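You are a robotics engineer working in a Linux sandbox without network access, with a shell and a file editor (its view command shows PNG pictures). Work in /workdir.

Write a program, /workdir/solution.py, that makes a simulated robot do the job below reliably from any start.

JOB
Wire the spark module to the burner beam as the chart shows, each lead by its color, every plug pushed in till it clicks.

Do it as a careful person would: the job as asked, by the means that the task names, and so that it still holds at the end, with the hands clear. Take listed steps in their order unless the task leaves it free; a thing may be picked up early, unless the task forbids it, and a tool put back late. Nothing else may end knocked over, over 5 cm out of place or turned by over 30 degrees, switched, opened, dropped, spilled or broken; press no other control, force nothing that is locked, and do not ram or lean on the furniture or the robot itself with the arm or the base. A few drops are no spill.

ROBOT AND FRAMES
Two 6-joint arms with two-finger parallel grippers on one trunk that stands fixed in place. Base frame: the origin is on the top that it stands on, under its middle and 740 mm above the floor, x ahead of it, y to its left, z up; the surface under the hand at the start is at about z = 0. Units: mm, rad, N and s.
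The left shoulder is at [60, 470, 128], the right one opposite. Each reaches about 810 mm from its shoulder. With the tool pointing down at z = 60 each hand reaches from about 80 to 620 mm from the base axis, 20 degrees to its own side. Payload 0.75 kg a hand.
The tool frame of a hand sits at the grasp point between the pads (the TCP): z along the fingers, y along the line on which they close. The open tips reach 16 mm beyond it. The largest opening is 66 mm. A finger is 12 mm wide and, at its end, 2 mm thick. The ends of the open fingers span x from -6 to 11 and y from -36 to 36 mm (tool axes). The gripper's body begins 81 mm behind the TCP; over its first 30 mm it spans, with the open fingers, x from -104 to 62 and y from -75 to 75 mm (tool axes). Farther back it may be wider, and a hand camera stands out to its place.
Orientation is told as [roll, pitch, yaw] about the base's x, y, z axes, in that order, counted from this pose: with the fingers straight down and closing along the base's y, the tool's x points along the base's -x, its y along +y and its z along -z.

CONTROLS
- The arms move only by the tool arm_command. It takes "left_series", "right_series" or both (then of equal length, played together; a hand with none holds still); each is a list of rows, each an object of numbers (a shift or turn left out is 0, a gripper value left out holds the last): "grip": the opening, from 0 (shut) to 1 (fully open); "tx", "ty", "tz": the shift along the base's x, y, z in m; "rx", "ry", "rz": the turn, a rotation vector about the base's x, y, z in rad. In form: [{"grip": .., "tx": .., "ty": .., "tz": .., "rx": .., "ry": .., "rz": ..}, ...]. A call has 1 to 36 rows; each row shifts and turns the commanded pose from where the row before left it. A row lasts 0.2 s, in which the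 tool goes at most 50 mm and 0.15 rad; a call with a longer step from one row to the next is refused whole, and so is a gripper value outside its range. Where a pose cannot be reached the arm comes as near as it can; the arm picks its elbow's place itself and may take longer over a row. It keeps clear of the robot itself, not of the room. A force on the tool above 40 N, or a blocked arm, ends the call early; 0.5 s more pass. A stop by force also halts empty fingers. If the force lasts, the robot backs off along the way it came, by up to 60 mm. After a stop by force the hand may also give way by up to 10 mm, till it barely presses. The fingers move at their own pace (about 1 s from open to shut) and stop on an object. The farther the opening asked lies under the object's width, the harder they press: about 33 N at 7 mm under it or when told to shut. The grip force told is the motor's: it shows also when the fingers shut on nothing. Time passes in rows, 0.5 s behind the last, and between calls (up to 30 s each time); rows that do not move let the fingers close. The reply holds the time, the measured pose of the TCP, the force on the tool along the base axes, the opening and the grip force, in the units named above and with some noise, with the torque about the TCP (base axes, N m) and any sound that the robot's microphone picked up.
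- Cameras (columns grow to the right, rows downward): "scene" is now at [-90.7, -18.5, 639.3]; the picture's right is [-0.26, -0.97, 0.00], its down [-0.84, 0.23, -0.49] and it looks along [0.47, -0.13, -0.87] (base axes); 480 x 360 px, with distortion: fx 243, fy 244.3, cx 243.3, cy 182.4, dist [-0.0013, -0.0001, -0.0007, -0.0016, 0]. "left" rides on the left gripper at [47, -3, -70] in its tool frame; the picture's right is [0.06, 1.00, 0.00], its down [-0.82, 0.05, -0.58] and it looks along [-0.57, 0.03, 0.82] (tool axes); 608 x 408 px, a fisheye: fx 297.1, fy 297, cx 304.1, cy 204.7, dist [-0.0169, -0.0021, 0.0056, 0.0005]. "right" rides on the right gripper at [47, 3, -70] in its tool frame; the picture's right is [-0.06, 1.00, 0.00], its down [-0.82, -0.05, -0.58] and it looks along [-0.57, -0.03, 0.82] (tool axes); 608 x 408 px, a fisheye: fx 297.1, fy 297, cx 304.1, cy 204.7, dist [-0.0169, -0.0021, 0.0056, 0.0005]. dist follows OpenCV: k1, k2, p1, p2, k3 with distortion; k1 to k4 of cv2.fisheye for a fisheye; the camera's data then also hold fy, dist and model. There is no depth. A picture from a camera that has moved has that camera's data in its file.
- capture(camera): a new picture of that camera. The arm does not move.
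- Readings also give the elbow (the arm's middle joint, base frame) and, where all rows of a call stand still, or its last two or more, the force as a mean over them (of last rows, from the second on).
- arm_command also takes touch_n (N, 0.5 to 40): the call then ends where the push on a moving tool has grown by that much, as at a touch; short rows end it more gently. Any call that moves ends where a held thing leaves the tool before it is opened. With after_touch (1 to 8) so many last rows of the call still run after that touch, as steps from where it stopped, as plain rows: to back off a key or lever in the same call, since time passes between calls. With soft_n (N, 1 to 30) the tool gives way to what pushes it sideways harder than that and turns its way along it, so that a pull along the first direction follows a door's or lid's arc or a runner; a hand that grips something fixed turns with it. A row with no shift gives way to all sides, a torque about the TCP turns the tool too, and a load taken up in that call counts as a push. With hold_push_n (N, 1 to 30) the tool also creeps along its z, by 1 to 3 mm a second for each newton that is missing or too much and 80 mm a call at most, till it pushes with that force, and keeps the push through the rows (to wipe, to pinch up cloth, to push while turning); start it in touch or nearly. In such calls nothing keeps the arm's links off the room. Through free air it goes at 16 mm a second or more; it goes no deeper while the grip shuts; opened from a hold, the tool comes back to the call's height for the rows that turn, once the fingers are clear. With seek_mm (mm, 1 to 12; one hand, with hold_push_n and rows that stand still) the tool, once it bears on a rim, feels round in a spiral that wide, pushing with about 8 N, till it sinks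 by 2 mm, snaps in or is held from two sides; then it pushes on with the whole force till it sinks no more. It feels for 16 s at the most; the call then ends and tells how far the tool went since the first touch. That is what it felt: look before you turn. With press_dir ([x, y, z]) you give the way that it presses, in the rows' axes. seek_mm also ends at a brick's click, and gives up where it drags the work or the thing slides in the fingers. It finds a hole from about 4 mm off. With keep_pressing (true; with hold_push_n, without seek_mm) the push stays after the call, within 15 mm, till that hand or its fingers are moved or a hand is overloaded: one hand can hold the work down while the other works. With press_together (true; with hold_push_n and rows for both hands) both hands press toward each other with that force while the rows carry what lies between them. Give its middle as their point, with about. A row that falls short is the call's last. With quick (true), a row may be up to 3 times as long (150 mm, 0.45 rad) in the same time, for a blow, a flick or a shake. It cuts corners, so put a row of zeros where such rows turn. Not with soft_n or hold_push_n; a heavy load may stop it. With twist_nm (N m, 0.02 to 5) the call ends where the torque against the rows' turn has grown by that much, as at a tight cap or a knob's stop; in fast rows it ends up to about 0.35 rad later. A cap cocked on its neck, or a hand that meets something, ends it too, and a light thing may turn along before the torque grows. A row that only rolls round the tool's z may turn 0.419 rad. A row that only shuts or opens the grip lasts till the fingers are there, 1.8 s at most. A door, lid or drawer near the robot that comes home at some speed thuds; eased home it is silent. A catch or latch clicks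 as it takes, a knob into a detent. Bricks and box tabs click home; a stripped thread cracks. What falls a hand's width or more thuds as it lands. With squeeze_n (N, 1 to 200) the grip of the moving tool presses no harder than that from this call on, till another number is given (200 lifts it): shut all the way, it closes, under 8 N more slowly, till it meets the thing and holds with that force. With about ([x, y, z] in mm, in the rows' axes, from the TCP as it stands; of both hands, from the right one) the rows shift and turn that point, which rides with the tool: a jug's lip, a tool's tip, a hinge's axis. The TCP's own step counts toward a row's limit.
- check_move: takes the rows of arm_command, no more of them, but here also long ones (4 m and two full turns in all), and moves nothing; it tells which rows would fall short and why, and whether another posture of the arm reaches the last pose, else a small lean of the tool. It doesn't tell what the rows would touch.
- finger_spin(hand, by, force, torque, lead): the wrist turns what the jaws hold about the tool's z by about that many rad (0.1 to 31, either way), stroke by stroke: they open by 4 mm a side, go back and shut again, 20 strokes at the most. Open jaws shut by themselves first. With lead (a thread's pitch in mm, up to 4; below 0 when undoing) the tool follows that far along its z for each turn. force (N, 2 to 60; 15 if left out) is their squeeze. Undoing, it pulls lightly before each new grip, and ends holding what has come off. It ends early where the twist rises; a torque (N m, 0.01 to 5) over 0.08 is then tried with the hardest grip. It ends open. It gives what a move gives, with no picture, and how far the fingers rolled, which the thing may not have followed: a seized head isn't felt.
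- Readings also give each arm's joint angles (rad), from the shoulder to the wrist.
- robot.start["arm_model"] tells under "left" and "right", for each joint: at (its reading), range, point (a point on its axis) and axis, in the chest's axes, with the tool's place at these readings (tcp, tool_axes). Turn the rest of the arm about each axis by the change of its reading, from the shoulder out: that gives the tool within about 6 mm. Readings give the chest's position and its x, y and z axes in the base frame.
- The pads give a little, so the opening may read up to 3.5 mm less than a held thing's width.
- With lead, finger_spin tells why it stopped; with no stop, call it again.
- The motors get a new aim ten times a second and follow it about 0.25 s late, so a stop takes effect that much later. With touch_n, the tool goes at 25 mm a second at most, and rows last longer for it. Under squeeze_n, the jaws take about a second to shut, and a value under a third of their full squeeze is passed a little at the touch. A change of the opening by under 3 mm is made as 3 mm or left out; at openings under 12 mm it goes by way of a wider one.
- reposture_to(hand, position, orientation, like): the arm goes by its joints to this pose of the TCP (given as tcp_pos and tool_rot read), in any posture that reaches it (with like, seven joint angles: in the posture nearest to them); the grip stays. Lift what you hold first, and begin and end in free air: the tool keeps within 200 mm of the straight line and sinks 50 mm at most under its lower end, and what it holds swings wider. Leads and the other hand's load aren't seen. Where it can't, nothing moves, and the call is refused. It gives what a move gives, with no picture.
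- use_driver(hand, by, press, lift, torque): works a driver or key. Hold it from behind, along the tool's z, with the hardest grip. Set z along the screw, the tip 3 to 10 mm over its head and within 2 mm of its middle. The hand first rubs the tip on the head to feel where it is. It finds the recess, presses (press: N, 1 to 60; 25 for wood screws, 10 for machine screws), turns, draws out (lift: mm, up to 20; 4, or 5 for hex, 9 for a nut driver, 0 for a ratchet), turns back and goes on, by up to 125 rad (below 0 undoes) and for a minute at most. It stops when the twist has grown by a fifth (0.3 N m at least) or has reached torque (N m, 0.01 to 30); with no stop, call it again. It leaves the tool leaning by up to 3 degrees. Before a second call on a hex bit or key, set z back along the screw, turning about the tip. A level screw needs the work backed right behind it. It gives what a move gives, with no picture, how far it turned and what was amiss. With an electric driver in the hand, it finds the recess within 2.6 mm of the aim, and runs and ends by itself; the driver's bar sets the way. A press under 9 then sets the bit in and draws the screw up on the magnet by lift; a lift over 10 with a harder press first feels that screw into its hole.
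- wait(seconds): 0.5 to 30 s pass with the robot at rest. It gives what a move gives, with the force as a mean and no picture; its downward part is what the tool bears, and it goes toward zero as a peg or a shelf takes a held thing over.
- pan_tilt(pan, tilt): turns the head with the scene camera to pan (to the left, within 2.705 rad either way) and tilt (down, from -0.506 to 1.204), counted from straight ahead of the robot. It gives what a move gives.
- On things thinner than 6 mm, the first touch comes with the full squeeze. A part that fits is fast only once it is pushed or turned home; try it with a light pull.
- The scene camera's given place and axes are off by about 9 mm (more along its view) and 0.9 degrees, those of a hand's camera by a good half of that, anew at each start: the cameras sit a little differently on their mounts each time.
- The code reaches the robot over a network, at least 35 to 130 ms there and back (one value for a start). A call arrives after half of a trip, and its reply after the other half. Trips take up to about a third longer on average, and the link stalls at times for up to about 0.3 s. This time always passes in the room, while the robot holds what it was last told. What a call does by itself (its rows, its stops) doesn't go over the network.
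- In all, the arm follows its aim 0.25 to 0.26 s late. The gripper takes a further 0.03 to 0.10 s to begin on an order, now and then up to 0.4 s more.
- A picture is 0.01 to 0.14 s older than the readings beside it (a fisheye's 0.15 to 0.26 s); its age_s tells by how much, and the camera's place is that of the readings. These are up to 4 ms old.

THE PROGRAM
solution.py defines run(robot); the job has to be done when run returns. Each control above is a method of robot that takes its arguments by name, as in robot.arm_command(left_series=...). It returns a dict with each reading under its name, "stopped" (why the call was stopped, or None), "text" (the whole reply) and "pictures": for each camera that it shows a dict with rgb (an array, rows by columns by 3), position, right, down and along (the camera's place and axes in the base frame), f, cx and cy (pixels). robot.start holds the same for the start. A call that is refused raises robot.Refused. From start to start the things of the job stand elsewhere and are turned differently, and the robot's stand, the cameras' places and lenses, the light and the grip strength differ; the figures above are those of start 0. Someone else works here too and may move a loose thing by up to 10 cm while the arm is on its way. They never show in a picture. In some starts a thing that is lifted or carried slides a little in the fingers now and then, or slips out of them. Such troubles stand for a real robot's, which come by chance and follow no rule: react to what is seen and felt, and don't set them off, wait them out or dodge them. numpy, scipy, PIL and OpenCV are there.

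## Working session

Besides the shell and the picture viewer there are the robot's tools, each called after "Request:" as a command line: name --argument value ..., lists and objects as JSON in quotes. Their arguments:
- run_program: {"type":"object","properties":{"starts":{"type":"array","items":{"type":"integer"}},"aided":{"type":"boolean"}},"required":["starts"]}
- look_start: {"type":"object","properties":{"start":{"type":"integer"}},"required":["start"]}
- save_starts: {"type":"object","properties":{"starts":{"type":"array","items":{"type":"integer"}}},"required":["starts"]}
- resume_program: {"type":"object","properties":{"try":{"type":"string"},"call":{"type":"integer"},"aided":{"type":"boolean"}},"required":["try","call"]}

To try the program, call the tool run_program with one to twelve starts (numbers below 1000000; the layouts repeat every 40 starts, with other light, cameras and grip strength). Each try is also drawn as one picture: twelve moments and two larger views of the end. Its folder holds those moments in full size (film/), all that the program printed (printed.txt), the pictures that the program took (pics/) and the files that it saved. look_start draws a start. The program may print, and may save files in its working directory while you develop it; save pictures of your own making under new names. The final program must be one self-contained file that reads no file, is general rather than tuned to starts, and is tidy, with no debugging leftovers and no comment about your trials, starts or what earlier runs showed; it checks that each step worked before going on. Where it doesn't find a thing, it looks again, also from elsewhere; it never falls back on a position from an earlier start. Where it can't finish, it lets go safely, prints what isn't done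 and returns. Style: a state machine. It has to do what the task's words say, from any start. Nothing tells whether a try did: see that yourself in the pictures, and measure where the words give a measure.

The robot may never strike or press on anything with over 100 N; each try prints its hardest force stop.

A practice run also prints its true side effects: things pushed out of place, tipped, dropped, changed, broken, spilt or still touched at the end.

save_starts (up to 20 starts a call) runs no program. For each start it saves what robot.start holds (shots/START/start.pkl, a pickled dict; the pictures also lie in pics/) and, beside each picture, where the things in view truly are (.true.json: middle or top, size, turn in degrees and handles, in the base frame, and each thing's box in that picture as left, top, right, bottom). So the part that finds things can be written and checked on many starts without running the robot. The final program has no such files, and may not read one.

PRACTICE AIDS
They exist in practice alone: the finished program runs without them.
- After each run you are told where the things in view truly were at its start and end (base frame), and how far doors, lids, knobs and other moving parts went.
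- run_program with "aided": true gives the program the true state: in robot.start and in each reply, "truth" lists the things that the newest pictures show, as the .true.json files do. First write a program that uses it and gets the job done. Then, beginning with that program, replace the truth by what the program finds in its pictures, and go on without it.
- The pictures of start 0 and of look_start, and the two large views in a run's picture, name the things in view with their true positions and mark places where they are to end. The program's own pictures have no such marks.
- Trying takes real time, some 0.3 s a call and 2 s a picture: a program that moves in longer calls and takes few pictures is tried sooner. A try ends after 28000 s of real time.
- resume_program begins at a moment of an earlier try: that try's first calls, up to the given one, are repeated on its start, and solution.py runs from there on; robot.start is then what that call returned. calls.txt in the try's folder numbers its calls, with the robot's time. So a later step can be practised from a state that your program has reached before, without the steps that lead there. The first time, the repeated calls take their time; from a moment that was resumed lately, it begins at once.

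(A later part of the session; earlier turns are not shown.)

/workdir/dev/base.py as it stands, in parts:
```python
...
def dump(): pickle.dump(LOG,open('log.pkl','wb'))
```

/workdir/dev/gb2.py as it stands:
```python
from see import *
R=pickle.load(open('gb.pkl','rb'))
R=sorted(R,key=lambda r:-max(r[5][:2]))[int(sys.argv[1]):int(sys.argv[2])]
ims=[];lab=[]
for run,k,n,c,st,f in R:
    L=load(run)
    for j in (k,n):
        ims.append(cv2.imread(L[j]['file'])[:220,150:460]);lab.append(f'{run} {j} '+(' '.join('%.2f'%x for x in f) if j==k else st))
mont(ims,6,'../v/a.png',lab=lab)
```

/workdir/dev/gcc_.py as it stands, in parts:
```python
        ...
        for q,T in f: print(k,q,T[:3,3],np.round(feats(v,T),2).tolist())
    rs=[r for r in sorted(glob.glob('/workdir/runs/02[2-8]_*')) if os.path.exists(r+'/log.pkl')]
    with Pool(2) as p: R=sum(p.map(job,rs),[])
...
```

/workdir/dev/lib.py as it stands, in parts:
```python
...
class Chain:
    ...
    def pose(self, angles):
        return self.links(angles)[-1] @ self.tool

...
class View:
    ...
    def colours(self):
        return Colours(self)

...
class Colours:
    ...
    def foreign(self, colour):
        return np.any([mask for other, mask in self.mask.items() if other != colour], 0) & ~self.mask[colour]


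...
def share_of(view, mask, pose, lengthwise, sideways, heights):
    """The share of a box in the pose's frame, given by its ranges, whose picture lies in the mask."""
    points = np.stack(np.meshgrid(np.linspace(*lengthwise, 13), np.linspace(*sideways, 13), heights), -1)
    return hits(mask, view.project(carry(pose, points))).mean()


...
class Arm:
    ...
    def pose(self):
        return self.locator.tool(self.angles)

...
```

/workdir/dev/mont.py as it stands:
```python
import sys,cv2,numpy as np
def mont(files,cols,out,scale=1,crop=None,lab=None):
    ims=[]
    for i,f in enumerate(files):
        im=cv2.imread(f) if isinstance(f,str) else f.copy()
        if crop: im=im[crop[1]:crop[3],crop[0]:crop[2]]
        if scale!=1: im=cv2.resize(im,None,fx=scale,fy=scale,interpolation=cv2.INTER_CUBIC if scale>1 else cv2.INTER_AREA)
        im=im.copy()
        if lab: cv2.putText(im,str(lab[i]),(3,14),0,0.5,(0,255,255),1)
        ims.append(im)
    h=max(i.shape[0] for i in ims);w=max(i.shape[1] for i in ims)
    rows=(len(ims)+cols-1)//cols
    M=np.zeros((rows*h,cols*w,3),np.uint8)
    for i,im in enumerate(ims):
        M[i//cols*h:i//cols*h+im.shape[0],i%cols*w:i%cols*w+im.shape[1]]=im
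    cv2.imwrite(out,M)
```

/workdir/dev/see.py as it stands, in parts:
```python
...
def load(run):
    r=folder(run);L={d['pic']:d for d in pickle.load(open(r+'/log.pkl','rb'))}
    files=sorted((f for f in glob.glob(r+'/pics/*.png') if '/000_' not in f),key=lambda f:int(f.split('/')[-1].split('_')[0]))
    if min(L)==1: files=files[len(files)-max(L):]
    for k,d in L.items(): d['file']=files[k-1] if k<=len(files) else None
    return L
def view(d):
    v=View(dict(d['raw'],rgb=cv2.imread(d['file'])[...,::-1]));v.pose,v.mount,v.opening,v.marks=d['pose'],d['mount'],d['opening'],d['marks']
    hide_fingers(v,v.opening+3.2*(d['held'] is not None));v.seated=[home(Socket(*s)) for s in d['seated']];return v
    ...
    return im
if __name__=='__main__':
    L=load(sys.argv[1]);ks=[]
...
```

Request:
run_program --starts '[650573,1013,4053,4027,4023,4017,4016,4010,4026,4007]' --aided true

```text
start 650573: the program ran to its end; ended at 946 s after 499 calls; force stops 0; side effects: none; picture: runs/032_start650573/film.png
truly, at the start (base frame, mm): red lead middle [311.0, 64.0, 3.0]; red plug middle [439.0, 90.0, 7.0], turned -112.0 degrees; red plug middle [408.0, 16.0, 7.0], turned -112.0 degrees; yellow lead middle [185.0, -192.0, 3.0]; yellow plug middle [304.0, -161.0, 7.0], turned -94.0 degrees; yellow plug middle [298.0, -241.0, 7.0], turned -95.0 degrees; blue lead middle [212.0, 141.0, 4.0]; blue plug middle [318.0, 204.0, 7.0], turned -79.0 degrees; blue plug middle [335.0, 124.0, 7.0], turned -79.0 degrees; white lead middle [315.0, -131.0, 3.0]; white plug middle [432.0, -91.0, 7.0], turned -90.0 degrees; white plug middle [432.0, -171.0, 7.0], turned -90.0 degrees; green lead middle [295.0, 161.0, 3.0]; green plug middle [365.0,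 262.0, 7.0], turned -52.0 degrees; green plug middle [413.0, 198.0, 7.0], turned -52.0 degrees
truly, at the end (base frame, mm): red lead middle [390.0, 183.0, 15.0]; red plug middle [509.0, 295.0, 32.0], turned -90.0 degrees; red plug middle [477.0, 84.0, 32.0], turned -90.0 degrees; yellow lead middle [380.0, 180.0, 16.0]; yellow plug middle [509.0, 215.0, 32.0], turned -90.0 degrees; yellow plug middle [477.0, 118.0, 32.0], turned -90.0 degrees; blue lead middle [382.0, -69.0, 15.0]; blue plug middle [477.0, 16.0, 32.0], turned -90.0 degrees; blue plug middle [509.0, -135.0, 32.0], turned -90.0 degrees; white lead middle [395.0, -83.0, 20.0]; white plug middle [477.0, 50.0, 32.0], turned -90.0 degrees; white plug middle [509.0, -205.0, 32.0], turned -90.0 degrees; green lead middle [379.0, -55.0, 16.0]; green plug middle [477.0, -18.0, 32.0], turned -90.0 degrees; green plug middle [509.0, -70.0, 32.0], turned -90.0 degrees
All leads are plugged in as the chart shows.
calls 499 pics 162 sim 946.4 real 1836 red:2 PUSH:11 white:4 blue:3 SHIFT:4 green:3 yellow:5 UNCOVER:1 LAY_DOWN:1

start 1013: the program ran to its end; ended at 877 s after 436 calls; force stops 0; side effects: none; picture: runs/032_start1013/film.png
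truly, at the start (base frame, mm): red lead middle [311.0, 64.0, 3.0]; red plug middle [439.0, 90.0, 7.0], turned -112.0 degrees; red plug middle [408.0, 16.0, 7.0], turned -112.0 degrees; yellow lead middle [185.0, -192.0, 3.0]; yellow plug middle [304.0, -161.0, 7.0], turned -94.0 degrees; yellow plug middle [298.0, -241.0, 7.0], turned -95.0 degrees; blue lead middle [212.0, 141.0, 4.0]; blue plug middle [318.0, 204.0, 7.0], turned -79.0 degrees; blue plug middle [335.0, 124.0, 7.0], turned -79.0 degrees; white lead middle [315.0, -131.0, 3.0]; white plug middle [432.0, -91.0, 7.0], turned -90.0 degrees; white plug middle [432.0, -171.0, 7.0], turned -90.0 degrees; green lead middle [295.0, 161.0, 3.0]; green plug middle [365.0, 262.0, 7.0], turned -52.0 degrees; green plug middle [413.0, 198.0, 7.0], turned -52.0 degrees
truly, at the end (base frame, mm): red lead middle [390.0, 183.0, 15.0]; red plug middle [509.0, 295.0, 32.0], turned -90.0 degrees; red plug middle [477.0, 84.0, 32.0], turned -90.0 degrees; yellow lead middle [380.0, 182.0, 16.0]; yellow plug middle [509.0, 215.0, 32.0], turned -90.0 degrees; yellow plug middle [477.0, 118.0, 32.0], turned -90.0 degrees; blue lead middle [382.0, -69.0, 15.0]; blue plug middle [477.0, 16.0, 32.0], turned -90.0 degrees; blue plug middle [509.0, -135.0, 32.0], turned -90.0 degrees; white lead middle [396.0, -83.0, 15.0]; white plug middle [477.0, 50.0, 32.0], turned -90.0 degrees; white plug middle [509.0, -205.0, 32.0], turned -90.0 degrees; green lead middle [380.0, -61.0, 17.0]; green plug middle [477.0, -18.0, 32.0], turned -90.0 degrees; green plug middle [509.0, -70.0, 32.0], turned -90.0 degrees
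All leads are plugged in as the chart shows.
calls 436 pics 141 sim 876.5 real 1677 red:2 PUSH:10 white:3 SHIFT:4 blue:3 green:3 yellow:4 LAY_DOWN:1

start 4053: the program ran to its end; ended at 857 s after 441 calls; force stops 1, the hardest at 40 N; side effects: none; picture: runs/032_start4053/film.png
truly, at the start (base frame, mm): red lead middle [311.0, 64.0, 3.0]; red plug middle [439.0, 90.0, 7.0], turned -112.0 degrees; red plug middle [408.0, 16.0, 7.0], turned -112.0 degrees; yellow lead middle [185.0, -192.0, 3.0]; yellow plug middle [304.0, -161.0, 7.0], turned -94.0 degrees; yellow plug middle [298.0, -241.0, 7.0], turned -95.0 degrees; blue lead middle [212.0, 141.0, 4.0]; blue plug middle [318.0, 204.0, 7.0], turned -79.0 degrees; blue plug middle [335.0, 124.0, 7.0], turned -79.0 degrees; white lead middle [315.0, -131.0, 3.0]; white plug middle [432.0, -91.0, 7.0], turned -90.0 degrees; white plug middle [432.0, -171.0, 7.0], turned -90.0 degrees; green lead middle [295.0, 161.0, 3.0]; green plug middle [365.0, 262.0, 7.0], turned -52.0 degrees; green plug middle [413.0, 198.0, 7.0], turned -52.0 degrees
truly, at the end (base frame, mm): red lead middle [390.0, 184.0, 15.0]; red plug middle [509.0, 295.0, 32.0], turned -90.0 degrees; red plug middle [477.0, 84.0, 32.0], turned -90.0 degrees; yellow lead middle [380.0, 181.0, 16.0]; yellow plug middle [509.0, 215.0, 32.0], turned -90.0 degrees; yellow plug middle [477.0, 118.0, 32.0], turned -90.0 degrees; blue lead middle [382.0, -67.0, 15.0]; blue plug middle [477.0, 16.0, 32.0], turned -90.0 degrees; blue plug middle [509.0, -135.0, 32.0], turned -90.0 degrees; white lead middle [396.0, -82.0, 15.0]; white plug middle [477.0, 50.0, 32.0], turned -89.0 degrees; white plug middle [509.0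, -205.0, 32.0], turned -90.0 degrees; green lead middle [379.0, -60.0, 17.0]; green plug middle [477.0, -18.0, 32.0], turned -90.0 degrees; green plug middle [509.0, -70.0, 32.0], turned -90.0 degrees
All leads are plugged in as the chart shows.
calls 441 pics 138 sim 856.9 real 1703 red:2 PUSH:10 white:2 blue:3 SHIFT:3 green:3 yellow:5 UNCOVER:2

start 4027: the program ran to its end; ended at 917 s after 466 calls; force stops 0; side effects: none; picture: runs/032_start4027/film.png
truly, at the start (base frame, mm): red lead middle [312.0, -6.0, 4.0]; red plug middle [433.0, -32.0, 6.0], turned -121.0 degrees; red plug middle [391.0, -100.0, 6.0], turned -121.0 degrees; yellow lead middle [346.0, -323.0, 3.0]; yellow plug middle [470.0, -329.0, 7.0], turned -112.0 degrees; yellow plug middle [440.0, -403.0, 7.0], turned -112.0 degrees; blue lead middle [277.0, 53.0, 3.0]; blue plug middle [391.0, 103.0, 7.0], turned -86.0 degrees; blue plug middle [396.0, 24.0, 7.0], turned -88.0 degrees; white lead middle [353.0, -138.0, 3.0]; white plug middle [473.0, -167.0, 7.0], turned -122.0 degrees; white plug middle [431.0, -234.0, 7.0], turned -122.0 degrees; green lead middle [323.0, 247.0, 3.0]; green plug middle [444.0, 273.0, 7.0], turned -97.0 degrees; green plug middle [434.0, 193.0, 7.0], turned -97.0 degrees
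truly, at the end (base frame, mm): red lead middle [405.0, 99.0, 27.0]; red plug middle [509.0, 195.0, 32.0], turned 91.0 degrees; red plug middle [477.0, -16.0, 32.0], turned 90.0 degrees; yellow lead middle [379.0, 78.0, 18.0]; yellow plug middle [509.0, 115.0, 32.0], turned -90.0 degrees; yellow plug middle [477.0, 18.0, 32.0], turned -90.0 degrees; blue lead middle [382.0, -171.0, 15.0]; blue plug middle [477.0, -84.0, 32.0], turned -90.0 degrees; blue plug middle [509.0, -235.0, 32.0], turned -90.0 degrees; white lead middle [398.0, -185.0, 15.0]; white plug middle [477.0, -50.0, 32.0], turned -90.0 degrees; white plug middle [509.0, -305.0, 32.0], turned -90.0 degrees; green lead middle [380.0, -163.0, 17.0]; green plug middle [477.0, -118.0, 32.0], turned -90.0 degrees; green plug middle [509.0, -170.0, 32.0], turned -90.0 degrees
All leads are plugged in as the chart shows.
calls 466 pics 146 sim 917.4 real 1709 red:3 white:3 SHIFT:4 PUSH:10 blue:5 UNCOVER:2 yellow:3 green:3

start 4023: the program ran to its end; ended at 901 s after 456 calls; force stops 0; side effects: none; picture: runs/032_start4023/film.png
truly, at the start (base frame, mm): red lead middle [317.0, -33.0, 3.0]; red plug middle [435.0, 2.0, 7.0], turned -92.0 degrees; red plug middle [432.0, -78.0, 7.0], turned -92.0 degrees; yellow lead middle [325.0, -235.0, 3.0]; yellow plug middle [441.0, -192.0, 7.0], turned -89.0 degrees; yellow plug middle [442.0, -272.0, 7.0], turned -89.0 degrees; blue lead middle [313.0, 89.0, 4.0]; blue plug middle [431.0, 126.0, 7.0], turned -90.0 degrees; blue plug middle [429.0, 46.0, 6.0], turned -92.0 degrees; white lead middle [261.0, -183.0, 4.0]; white plug middle [382.0, -158.0, 7.0], turned -98.0 degrees; white plug middle [373.0, -238.0, 6.0], turned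 -97.0 degrees; green lead middle [316.0, 177.0, 4.0]; green plug middle [410.0, 261.0, 7.0], turned -63.0 degrees; green plug middle [437.0, 185.0, 6.0], turned -68.0 degrees
truly, at the end (base frame, mm): red lead middle [388.0, 97.0, 16.0]; red plug middle [509.0, 195.0, 32.0], turned -90.0 degrees; red plug middle [477.0, -16.0, 32.0], turned -90.0 degrees; yellow lead middle [379.0, 75.0, 17.0]; yellow plug middle [509.0, 115.0, 32.0], turned -90.0 degrees; yellow plug middle [477.0, 18.0, 32.0], turned -90.0 degrees; blue lead middle [381.0, -168.0, 18.0]; blue plug middle [477.0, -84.0, 32.0], turned -90.0 degrees; blue plug middle [509.0, -235.0, 32.0], turned -90.0 degrees; white lead middle [396.0, -184.0, 15.0]; white plug middle [477.0, -50.0, 32.0], turned -89.0 degrees; white plug middle [509.0, -305.0, 32.0], turned -90.0 degrees; green lead middle [379.0, -141.0, 18.0]; green plug middle [477.0, -118.0, 32.0], turned -90.0 degrees; green plug middle [509.0, -170.0, 32.0], turned -90.0 degrees
SHIFT: the fingers have not closed on the blue cable alone
All leads are plugged in as the chart shows.
calls 456 pics 148 sim 901.3 real 1775 red:2 PUSH:10 white:2 blue:5 yellow:3 SHIFT:5 green:4 RECOVER:1

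start 4017: the program ran to its end; ended at 862 s after 442 calls; force stops 1, the hardest at 43 N; side effects: none; picture: runs/032_start4017/film.png
truly, at the start (base frame, mm): red lead middle [255.0, -87.0, 4.0]; red plug middle [377.0, -82.0, 6.0], turned -106.0 degrees; red plug middle [355.0, -159.0, 7.0], turned -106.0 degrees; yellow lead middle [167.0, -291.0, 4.0]; yellow plug middle [286.0, -317.0, 7.0], turned -123.0 degrees; yellow plug middle [246.0, -387.0, 7.0], turned -122.0 degrees; blue lead middle [169.0, -29.0, 3.0]; blue plug middle [292.0, -15.0, 7.0], turned -102.0 degrees; blue plug middle [275.0, -93.0, 7.0], turned -102.0 degrees; white lead middle [254.0, -252.0, 3.0]; white plug middle [365.0, -198.0, 7.0], turned -83.0 degrees; white plug middle [375.0, -278.0, 7.0], turned -83.0 degrees; green lead middle [260.0, 237.0, 3.0]; green plug middle [382.0, 260.0, 7.0], turned -98.0 degrees; green plug middle [370.0, 181.0, 7.0], turned -98.0 degrees
truly, at the end (base frame, mm): red lead middle [340.0, 36.0, 14.0]; red plug middle [459.0, 145.0, 32.0], turned -89.0 degrees; red plug middle [427.0, -66.0, 32.0], turned -90.0 degrees; yellow lead middle [330.0, 30.0, 16.0]; yellow plug middle [459.0, 65.0, 32.0], turned -90.0 degrees; yellow plug middle [427.0, -32.0, 32.0], turned -90.0 degrees; blue lead middle [332.0, -220.0, 13.0]; blue plug middle [427.0, -134.0, 32.0], turned -90.0 degrees; blue plug middle [459.0, -285.0, 32.0], turned -90.0 degrees; white lead middle [346.0, -233.0, 18.0]; white plug middle [427.0, -100.0, 32.0], turned -90.0 degrees; white plug middle [459.0, -355.0, 32.0], turned -90.0 degrees; green lead middle [330.0, -214.0, 17.0]; green plug middle [427.0, -168.0, 32.0], turned -90.0 degrees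; green plug middle [459.0, -220.0, 32.0], turned -90.0 degrees
ALIGN: the right arm was stopped: stopped in row 11 (right hand): the force on the tool passed its limit at 43 N (the readings are from after the stop); the commanded pose is now the measured one
All leads are plugged in as the chart shows.
calls 442 pics 142 sim 861.7 real 1684 red:2 PUSH:10 white:4 blue:3 RECOVER:1 yellow:3 SHIFT:3 green:4 LAY_DOWN:1

start 4016: the program ran to its end; ended at 854 s after 447 calls; force stops 0; side effects: none; picture: runs/032_start4016/film.png
truly, at the start (base frame, mm): red lead middle [267.0, -64.0, 3.0]; red plug middle [378.0, -12.0, 7.0], turned -84.0 degrees; red plug middle [387.0, -92.0, 7.0], turned -84.0 degrees; yellow lead middle [257.0, -373.0, 3.0]; yellow plug middle [364.0, -307.0, 7.0], turned -70.0 degrees; yellow plug middle [376.0, -381.0, 7.0], turned -79.0 degrees; blue lead middle [288.0, 89.0, 3.0]; blue plug middle [406.0, 126.0, 7.0], turned -92.0 degrees; blue plug middle [404.0, 45.0, 7.0], turned -92.0 degrees; white lead middle [260.0, -257.0, 3.0]; white plug middle [340.0, -163.0, 7.0], turned -59.0 degrees; white plug middle [381.0, -231.0, 7.0], turned -62.0 degrees; green lead middle [209.0, 257.0, 3.0]; green plug middle [332.0, 257.0, 7.0], turned -109.0 degrees; green plug middle [306.0, 181.0, 7.0], turned -109.0 degrees
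truly, at the end (base frame, mm): red lead middle [388.0, 96.0, 15.0]; red plug middle [509.0, 195.0, 32.0], turned -89.0 degrees; red plug middle [477.0, -16.0, 32.0], turned -90.0 degrees; yellow lead middle [381.0, 85.0, 17.0]; yellow plug middle [509.0, 115.0, 32.0], turned -90.0 degrees; yellow plug middle [477.0, 18.0, 32.0], turned -90.0 degrees; blue lead middle [382.0, -170.0, 15.0]; blue plug middle [477.0, -84.0, 32.0], turned -90.0 degrees; blue plug middle [509.0, -235.0, 32.0], turned -90.0 degrees; white lead middle [396.0, -182.0, 15.0]; white plug middle [477.0, -50.0, 32.0], turned -90.0 degrees; white plug middle [509.0, -305.0, 32.0], turned -90.0 degrees; green lead middle [380.0, -163.0, 17.0]; green plug middle [477.0, -118.0, 32.0], turned -90.0 degrees; green plug middle [509.0, -170.0, 32.0], turned -90.0 degrees
All leads are plugged in as the chart shows.
calls 447 pics 144 sim 853.7 real 1599 red:2 PUSH:10 white:2 blue:3 SHIFT:3 yellow:4 LAY_DOWN:2 green:4

start 4010: the program ran to its end; ended at 842 s after 424 calls; force stops 0; side effects: none; picture: runs/032_start4010/film.png
truly, at the start (base frame, mm): red lead middle [272.0, -98.0, 3.0]; red plug middle [363.0, -14.0, 7.0], turned -66.0 degrees; red plug middle [395.0, -87.0, 7.0], turned -66.0 degrees; yellow lead middle [204.0, -272.0, 3.0]; yellow plug middle [298.0, -193.0, 7.0], turned -69.0 degrees; yellow plug middle [327.0, -267.0, 7.0], turned -69.0 degrees; blue lead middle [255.0, 115.0, 3.0]; blue plug middle [378.0, 126.0, 7.0], turned -104.0 degrees; blue plug middle [358.0, 48.0, 7.0], turned -104.0 degrees; white lead middle [322.0, -226.0, 6.0]; white plug middle [411.0, -141.0, 7.0], turned -67.0 degrees; white plug middle [443.0, -215.0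, 7.0], turned -67.0 degrees; green lead middle [332.0, 185.0, 3.0]; green plug middle [422.0, 247.0, 7.0], turned -60.0 degrees; green plug middle [462.0, 178.0, 7.0], turned -60.0 degrees
truly, at the end (base frame, mm): red lead middle [388.0, 96.0, 15.0]; red plug middle [509.0, 195.0, 32.0], turned -90.0 degrees; red plug middle [477.0, -16.0, 32.0], turned -90.0 degrees; yellow lead middle [380.0, 81.0, 16.0]; yellow plug middle [509.0, 115.0, 32.0], turned -90.0 degrees; yellow plug middle [477.0, 18.0, 32.0], turned -90.0 degrees; blue lead middle [382.0, -171.0, 15.0]; blue plug middle [477.0, -84.0, 32.0], turned -90.0 degrees; blue plug middle [509.0, -235.0, 32.0], turned -90.0 degrees; white lead middle [396.0, -183.0, 14.0]; white plug middle [477.0, -50.0, 32.0], turned -90.0 degrees; white plug middle [509.0, -305.0, 32.0], turned -90.0 degrees; green lead middle [380.0, -128.0, 17.0]; green plug middle [477.0, -118.0, 32.0], turned -90.0 degrees; green plug middle [509.0, -170.0, 32.0], turned -90.0 degrees
All leads are plugged in as the chart shows.
calls 424 pics 137 sim 842.1 real 1610 white:2 PUSH:10 red:3 SHIFT:4 blue:3 green:3 yellow:3

start 4026: the program ran to its end; ended at 802 s after 401 calls; force stops 0; side effects: none; picture: runs/032_start4026/film.png
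truly, at the start (base frame, mm): red lead middle [313.0, -66.0, 5.0]; red plug middle [437.0, -69.0, 7.0], turned -115.0 degrees; red plug middle [403.0, -141.0, 7.0], turned -115.0 degrees; yellow lead middle [291.0, -309.0, 3.0]; yellow plug middle [397.0, -246.0, 7.0], turned -78.0 degrees; yellow plug middle [413.0, -324.0, 7.0], turned -78.0 degrees; blue lead middle [291.0, 74.0, 3.0]; blue plug middle [415.0, 71.0, 7.0], turned -110.0 degrees; blue plug middle [387.0, -4.0, 7.0], turned -110.0 degrees; white lead middle [219.0, -165.0, 3.0]; white plug middle [330.0, -112.0, 7.0], turned -84.0 degrees; white plug middle [339.0, -192.0, 7.0], turned -84.0 degrees; green lead middle [349.0, 237.0, 3.0]; green plug middle [473.0, 231.0, 7.0], turned -111.0 degrees; green plug middle [444.0, 157.0, 7.0], turned -111.0 degrees
truly, at the end (base frame, mm): red lead middle [388.0, 39.0, 16.0]; red plug middle [509.0, 145.0, 32.0], turned -90.0 degrees; red plug middle [477.0, -66.0, 32.0], turned -90.0 degrees; yellow lead middle [380.0, 32.0, 16.0]; yellow plug middle [509.0, 65.0, 32.0], turned -90.0 degrees; yellow plug middle [477.0, -32.0, 32.0], turned -90.0 degrees; blue lead middle [382.0, -218.0, 15.0]; blue plug middle [477.0, -134.0, 32.0], turned -90.0 degrees; blue plug middle [509.0, -285.0, 32.0], turned -90.0 degrees; white lead middle [396.0, -233.0, 16.0]; white plug middle [477.0, -100.0, 32.0], turned -90.0 degrees; white plug middle [509.0, -355.0, 32.0], turned -90.0 degrees; green lead middle [380.0, -213.0, 17.0]; green plug middle [477.0, -168.0, 32.0], turned -90.0 degrees; green plug middle [509.0, -220.0, 32.0], turned -90.0 degrees
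All leads are plugged in as the chart shows.
calls 401 pics 127 sim 802.4 real 1565 red:2 PUSH:10 white:2 blue:3 SHIFT:3 yellow:3 green:3

start 4007: the program ran to its end; ended at 893 s after 472 calls; force stops 0; side effects: none; picture: runs/032_start4007/film.png
truly, at the start (base frame, mm): red lead middle [274.0, -87.0, 3.0]; red plug middle [385.0, -33.0, 7.0], turned -83.0 degrees; red plug middle [395.0, -113.0, 7.0], turned -83.0 degrees; yellow lead middle [272.0, -361.0, 3.0]; yellow plug middle [388.0, -320.0, 7.0], turned -89.0 degrees; yellow plug middle [389.0, -400.0, 7.0], turned -89.0 degrees; blue lead middle [174.0, -39.0, 4.0]; blue plug middle [260.0, 48.0, 7.0], turned -62.0 degrees; blue plug middle [297.0, -21.0, 7.0], turned -66.0 degrees; white lead middle [184.0, -103.0, 6.0]; white plug middle [309.0, -111.0, 7.0], turned -110.0 degrees; white plug middle [275.0, -186.0, 6.0], turned -116.0 degrees; green lead middle [206.0, 119.0, 3.0]; green plug middle [297.0, 203.0, 7.0], turned -66.0 degrees; green plug middle [329.0, 129.0, 7.0], turned -66.0 degrees
truly, at the end (base frame, mm): red lead middle [338.0, 46.0, 15.0]; red plug middle [459.0, 145.0, 32.0], turned -90.0 degrees; red plug middle [427.0, -66.0, 32.0], turned -90.0 degrees; yellow lead middle [332.0, 41.0, 17.0]; yellow plug middle [459.0, 65.0, 32.0], turned -90.0 degrees; yellow plug middle [427.0, -32.0, 32.0], turned -90.0 degrees; blue lead middle [331.0, -218.0, 15.0]; blue plug middle [427.0, -134.0, 32.0], turned -90.0 degrees; blue plug middle [459.0, -285.0, 32.0], turned -90.0 degrees; white lead middle [346.0, -235.0, 16.0]; white plug middle [427.0, -100.0, 32.0], turned -90.0 degrees; white plug middle [459.0, -355.0, 32.0], turned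 -90.0 degrees; green lead middle [330.0, -213.0, 17.0]; green plug middle [427.0, -168.0, 32.0], turned -90.0 degrees; green plug middle [459.0, -220.0, 32.0], turned -90.0 degrees
All leads are plugged in as the chart shows.
calls 472 pics 157 sim 893.2 real 1732 white:2 PUSH:10 red:5 blue:2 SHIFT:3 LAY_DOWN:3 yellow:4 green:4
```

```bash
cd /workdir/dev; for s in 4017 4053; do echo == $s; grep -B14 -A10 STOPPED ../runs/032_start$s/trace.txt | cut -c1-190; done
```

```text
== 4017
   #133 r mv [-137.1   75.7   19. ] err [1.4 1.  3. ] rot [ 0.  -0.2  0.2] F [2.5 1.1 5.2] w 27.3  st 0.09
   #134 pic49 r marks 1 jump [ 0. -0.  0.] cpu 0.3
     refit blue [-131.5   81.6    6.4] y68.6 r-1.3 d [ 0.2 -1.5 -0.4] T[307.0, -17.0, 6.0] y69 r0 T[459.0, -285.0, 32.0] y0 r0
   #135 r mv [-134.3   74.3   24.6] err [-0.3  0.3 -0.8] rot [ 0.2  0.1 -0.1] F [ 2.3  3.7 -3.8] w 26.9  st 0.05
   #136 pic50 r marks 0 jump [0. 0. 0.] cpu 0.1
     refit blue [-133.3   82.3    6.4] y69.2 r-0.7 d [ 0.  2. -0.] T[306.0, -17.0, 7.0] y69 r0 T[459.0, -285.0, 32.0] y0 r0
   #137 r mv [-136.1   74.9   18.5] err [ 0.7 -0.7  0.9] rot [ 0.1 -0.  -0.6] F [3.7 2.1 5.3] w 27.3  st 0.11
   #138 pic51 r marks 0 jump [0. 0. 0.] cpu 0.1
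     refit blue [-133.    81.9    6.6] y69.6 r-1.5 d [-0.3 -0.4  0.3] T[306.0, -17.0, 7.0] y69 r0 T[459.0, -285.0, 32.0] y0 r0
GRASP blue #138 sim 247 real 548
   #139 grip 0 -> 11.7
DRAW_OUT blue #139 sim 249 real 553
   #140 r mv [-141.3   39.7   25.7] err [-0.3  1.3 -1.7] rot [-0.2  0.1 -0.3] F [18.4 10.3 -2.5] w 12.1  st 0.25
ALIGN blue #140 sim 251 real 559
     STOPPED stopped in row 11 (right hand): the force on the tool passed its limit at 43 N (the readings are from after the stop); the commanded pose is now the measured one
  TROUBLE the right arm was stopped: stopped in row 11 (right hand): the force on the tool passed its limit at 43 N (the readings are from after the stop); the commanded pose is now the meas
RECOVER blue #141 sim 254 real 565
   #142 r mv [-106.5    1.7   87.2] err [ 0.   0.1 -0.1] rot [ 0.  0. -0.] F [-4.2 -5.9 -0.4] w 11.7  st 0.00
   #143 r mv [-136.8    1.8   64.1] err [-0.6  0.1 -6.8] rot [-1.   0.4  0.2] F [1.  2.  5.2] w 11.7  st 0.06
   #144 r mv [-136.8    1.8   20.6] err [-0.5  1.4  2. ] rot [-0.1 -0.2  0.3] F [-2.5 -1.8 13.9] w 11.7  st 0.34
   #145 grip 24.0 -> 23.8
   #146 r mv [-136.8    1.8   69.1] err [ 1.  -0.3 -0.7] rot [ 0.2 -0.1 -0.1] F [-1.1 -1.  -6.7] w 23.8  st 0.05
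CHOOSE blue #146 sim 261 real 572
LOCATE blue #146 sim 261 real 572
   #147 r mv [-160.3    6.7  180. ] err [-1.8 -0.6 -2.6] rot [-0.2  0.1  0.2] F [ -6.5 -10.9  -4.4] w 65.9  st 0.00
== 4053
   #106 pic40 r marks 6 jump [ 0.1 -0.   0.3] cpu 1.0
     pin [-42.6  -0.6   7.5] held [ 5.6 -0.1 10.4] vs first [ 0.2 -0.1 -0.3] [ 0.1 -0.7  0.1]
   #107 r mv [-40.1  -2.8  43.4] err [-2.9  0.9 -0.9] rot [ 0.2 -0.1  0.2] F [-12.  -17.8   0. ] w 11.6  st 0.12
   #108 pic41 r marks 7 jump [ 0.1 -0.3 -0.5] cpu 1.1
     pin [-17.    0.8  -1.3] held [ 5.7 -0.1 10.1] vs first [ 0.3 -0.1 -0.6] [ 0.1 -0.3  0.1]
   #109 r mv [-30.   -2.8  43.2] err [ 0.5  0.4 -0.3] rot [-0.3  0.2 -0.1] F [-10.2 -14.4  -0.4] w 11.6  st 0.26
   #110 pic42 r marks 6 jump [-0.   0.3  0.5] cpu 1.1
     pin [-3.6  0.6  0.2] held [ 5.7 -0.1 10.1] vs first [ 0.3 -0.1 -0.6] [ 0.1 -0.4  0.1]
PUSH white #110 sim 207 real 487
   #111 r mv [-24.9  -2.8  43.3] err [ 2.9 -0.4  0.4] rot [ 0.3  0.2 -0.1] F [-6.6  3.2  0.5] w 11.6 11.0 st 0.29
   #112 r mv [-20.1  -2.8  43.3] err [ 2.8 -0.3  0.1] rot [-0.   0.2  0.2] F [-6.   3.8  1.4] w 11.6 11.0 st 0.35
   #113 r mv [-15.3  -2.8  43.3] err [-0.7 -0.2  0.2] rot [-0.2  0.7 -0.2] F [-26.3 -23.2   0. ] w 11.6 11.0 st 0.40
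     HEARD snap
   #114 r mv [-14.1  -2.8  43.3] err [ 2.5 -0.2 -0.2] rot [-0.2  0.4 -0.2] F [-15.8   4.1  11.1] w 11.6 17.0 st 0.43
     STOPPED stopped in row 4 (right hand): the force on the tool passed its limit at 40 N (the readings are from after the stop); the commanded pose is now the measured one
RELEASE white #115 sim 216 real 501
   #116 r mv [-11.7  -2.3  43.7] err [-0.  0. -0.] rot [-0.  0. -0.] F [2.5 4.1 1.4] w 11.6  st 0.48
   #117 grip 23.0 -> 22.6
   #118 r mv [-26.8  -2.3  88.8] err [-0.2  0.7 -9.1] rot [-0.7  0.2  0.1] F [13.8 20.7  0.1] w 22.6  st 0.50
CHECK white #118 sim 221 real 505
   #119 r mv [-174.7 -436.7  229.9] err [-1.7 -0.   7.1] rot [ 0.4 -0.2 -0.1] F [ 2.4  2.  -6.2] w 22.6  st 0.00
   #120 l mv [-35.4   0.   94.1] err [-2.1 -0.7 -2.7] rot [ 0.1  0.5 -0.1] F [-11.1  15.7  -3.2] w 66.0  st 0.03
   #121 pic43 l marks 16 jump [0.  0.1 0.1] cpu 2.2
     refit white [-12.5  -0.   32.2] y0.1 r-0.0 d [ 0.3 -0.   0.2] T[477.0, 50.0, 32.0] y0 r0 T[431.0, -173.0, 7.0] y-16 r0
     gap white ('module', 'C') -0.3
```

```bash
cd /workdir/dev; grep -B32 STOPPED ../runs/032_start4017/trace.txt | head -20 | cut -c1-190; grep -A30 STOPPED ../runs/032_start4017/trace.txt | tail -20| cut -c1-190; python see.py 32_4017 46,47,48,51,52,53 3 0.9; ls ../runs/032_start4017/film
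```

```text
   #125 r mv [  -3.4 -185.    94.1] err [-0.3 -0.1 -0.6] rot [ 0.2  0.  -0.1] F [-9.1 -4.7 -1.2] w 65.9  st 0.00
   #126 pic45 r marks 7 jump [-0.2  0.1  0.4] cpu 1.2
     refit blue [  19.6 -184.7   31.9] y-0.5 r-2.7 d [ 0.4  0.3 -0.1] T[306.0, -17.0, 7.0] y57 r0 T[459.0, -285.0, 32.0] y0 r0
     gap blue ('beam', '3') -0.4
CHOOSE blue #126 sim 229 real 512
LOCATE blue #126 sim 229 real 512
   #127 r mv [-167.1   35.2  172. ] err [ 0.5 -0.3  0. ] rot [-0.3 -0.   0.2] F [-5.4 -9.6 -4.5] w 65.9  st 0.00
   #128 pic46 r marks 11 jump [ 0.1  0.  -0.2] cpu 1.6
     found blue ['0.94 [-131.8   83.1    4.3] y57.7 r-0.7', '0.66 [-138.    73.1    4.8] y58.7 r0.2'] T[306.0, -17.0, 7.0] y57 r0 T[459.0, -285.0, 32.0] y0 r0
PLAN blue #128 sim 234 real 523
   errand right 0.4 False [-131.8   83.1    4.3] y57.7 r-0.0 -> ('module', 'D') [-12.8 -34.   32. ] y0.0 r0.0 roll 0.00
REACH blue #128 sim 234 real 523
   #129 r mv [-131.8   83.    71.3] err [ 0.3 -1.3 -0.2] rot [0.2 0.1 0.1] F [0.7 1.7 4.8] w 44.1  st 0.00
   #130 pic47 r marks 3 jump [ 0.5 -0.8  0.8] cpu 0.7
     found blue ['1.06 [-133.2   82.     7.1] y57.0 r-3.5'] T[306.0, -17.0, 7.0] y57 r0 T[459.0, -285.0, 32.0] y0 r0
   #131 r mv [-137.2   75.8   36.7] err [ 0.4  0.3 -0.6] rot [-0.2 -0.3  0.2] F [ 0.9 -0.1  4.2] w 26.9  st 0.00
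   #132 pic48 r marks 1 jump [ 0.1 -0.  -0.1] cpu 0.3
     refit blue [-132.9   82.3    6.7] y56.9 r-1.3 d [ 0.4 -0.1 -0.4] T[306.0, -17.0, 7.0] y57 r0 T[459.0, -285.0, 32.0] y0 r0
   #133 r mv [-137.1   75.7   19. ] err [1.4 1.  3. ] rot [ 0.  -0.2  0.2] F [2.5 1.1 5.2] w 27.3  st 0.09
   #134 pic49 r marks 1 jump [ 0. -0.  0.] cpu 0.3
   #148 pic52 r marks 12 jump [ 0.1 -0.  -0.4] cpu 1.7
     found blue ['1.20 [-126.3   10.7    4.3] y50.6 r-9.6'] T[312.0, -88.0, 7.0] y53 r0 T[459.0, -285.0, 32.0] y0 r0
PLAN blue #148 sim 264 real 580
   errand right 0.4 False [-126.3   10.7    4.3] y50.6 r-0.0 -> ('module', 'D') [-12.8 -34.   32. ] y0.0 r0.0 roll 0.00
REACH blue #148 sim 264 real 581
   #149 r mv [-126.4   10.6   71.3] err [ 1.  -0.7 -0.7] rot [ 0.2 -0.1 -0.3] F [0.8 2.1 3.9] w 44.1  st 0.05
   #150 pic53 r marks 9 jump [ 0.2 -0.5  0.3] cpu 1.4
     found blue ['1.10 [-127.1   10.9    6.5] y52.7 r-1.9'] T[312.0, -88.0, 7.0] y53 r0 T[459.0, -285.0, 32.0] y0 r0
   #151 r mv [-126.9   11.1   35.5] err [-0.6  0.4  1.1] rot [ 0.1  0.2 -0.1] F [0.4 1.7 3.6] w 26.9  st 0.16
   #152 pic54 r marks 5 jump [ 0.3 -0.4 -0. ] cpu 0.9
     refit blue [-126.9   10.5    6.5] y52.8 r-1.2 d [-0.2 -0.4  0.1] T[312.0, -88.0, 7.0] y53 r0 T[459.0, -285.0, 32.0] y0 r0
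   #153 r mv [-126.8   10.7   18.6] err [ 0.1 -0.3  0.4] rot [ 0.  -0.1  0. ] F [0.6 2.7 4.1] w 26.9  st 0.32
   #154 pic55 r marks 4 jump [ 0.1 -0.1 -0.1] cpu 0.8
     refit blue [-127.1   10.3    6.6] y52.8 r-1.7 d [-0.3 -0.   0.1] T[312.0, -88.0, 7.0] y53 r0 T[459.0, -285.0, 32.0] y0 r0
GRASP blue #154 sim 275 real 605
   #155 grip 0 -> 11.7
DRAW_OUT blue #155 sim 278 real 607
ALIGN blue #155 sim 278 real 607
   #156 r mv [-66.4 -34.   50.3] err [ 1.6  0.9 -0.7] rot [ 0.1 -0.2 -0.2] F [0.6 2.7 4.4] w 11.7  st 0.00
   #157 pic56 r marks 2 jump [-0.1 -0.   0.4] cpu 0.5
00_0s.png
01_39s.png
02_67s.png
03_107s.png
04_139s.png
05_201s.png
06_254s.png
07_361s.png
08_450s.png
09_643s.png
10_759s.png
11_862s.png
```

View /workdir/v/a.png

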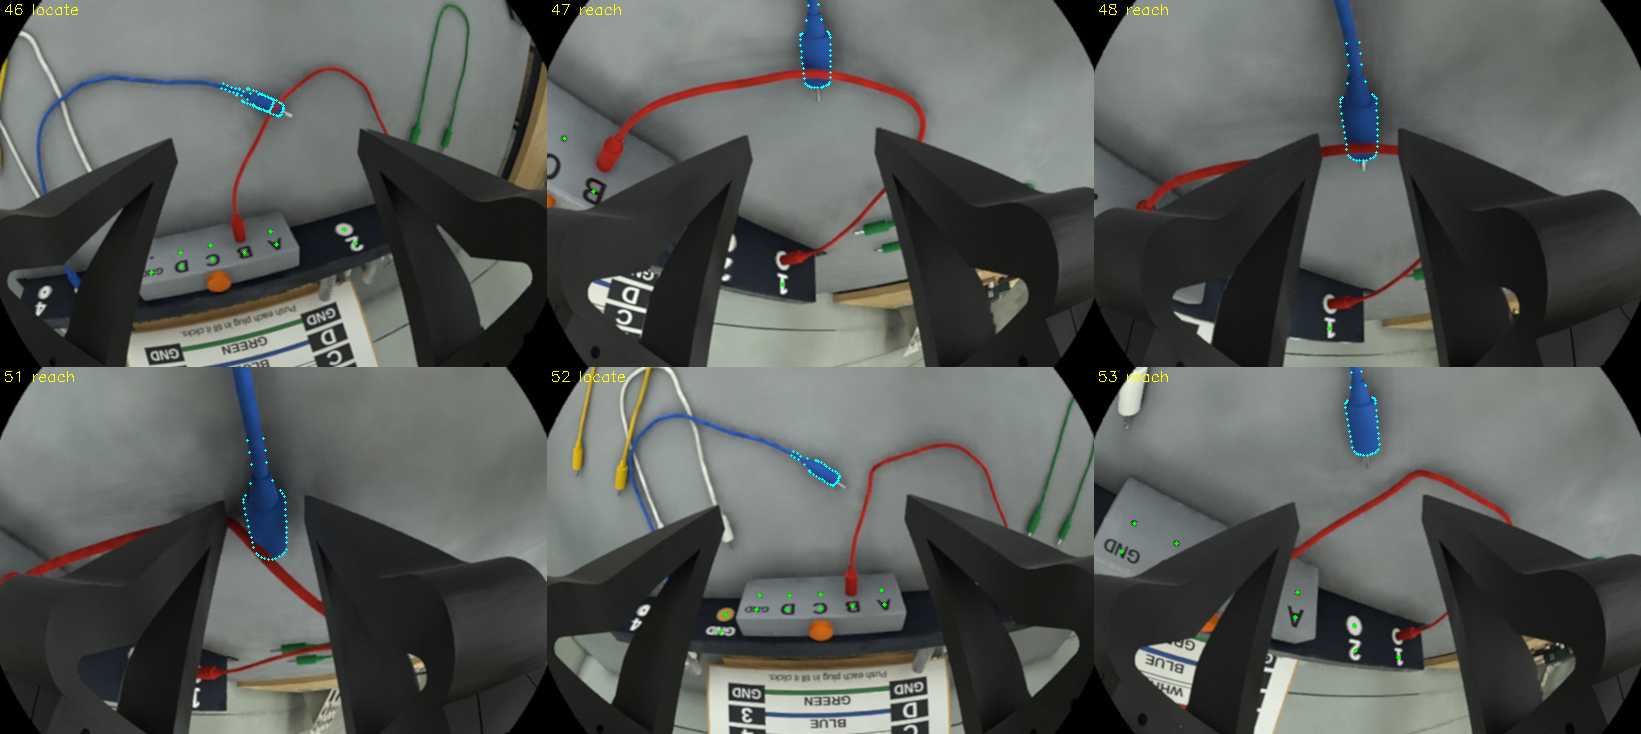

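```bash
cd /workdir/dev; cat > gf.py <<'E'
from see import *
import os
from multiprocessing import Pool
def feat(v,c):
    tool=v.pose@inv(v.mount);m=v.colours.foreign(c)&~v.colours.mask['white']&(v.open>0);h=v.opening/2
    return [max(share_of(v,m,tool,(-4,12),(s*(h-6),s*h),[10,15]) for s in (1,-1))]
def job(r):
    run=os.path.basename(r).replace('start','');L=load(run);ks=sorted(L);res=[]
    for k,n in zip(ks,ks[1:]):
        d=L[k]
        if d['state']=='reach' and L[n]['state'] not in('reach','uncover') and d['fits'] and (d['pose']@inv(d['mount']))[2,3]<26:
            res.append((run,k,n,d['colour'],L[n]['state'],feat(view(d),d['colour'])))
    return res
if __name__=='__main__':
    rs=[r for r in sorted(glob.glob('/workdir/runs/02[2-8]_*')+glob.glob('/workdir/runs/032*')) if os.path.exists(r+'/log.pkl')]
    with Pool(2) as p: R=sum(p.map(job,rs),[])
    pickle.dump(R,open('gb.pkl','wb'));print(len(R))
    F=np.array([r[5] for r in R])
    for t in (.02,.05,.1,.2,.3,.4,.5): print(t,(F>t).sum(0))
E
OMP_NUM_THREADS=1 python gf.py; python gb2.py 0 24
```

```text
801
0.02 [26]
0.05 [21]
0.1 [16]
0.2 [8]
0.3 [6]
0.4 [3]
0.5 [1]
```

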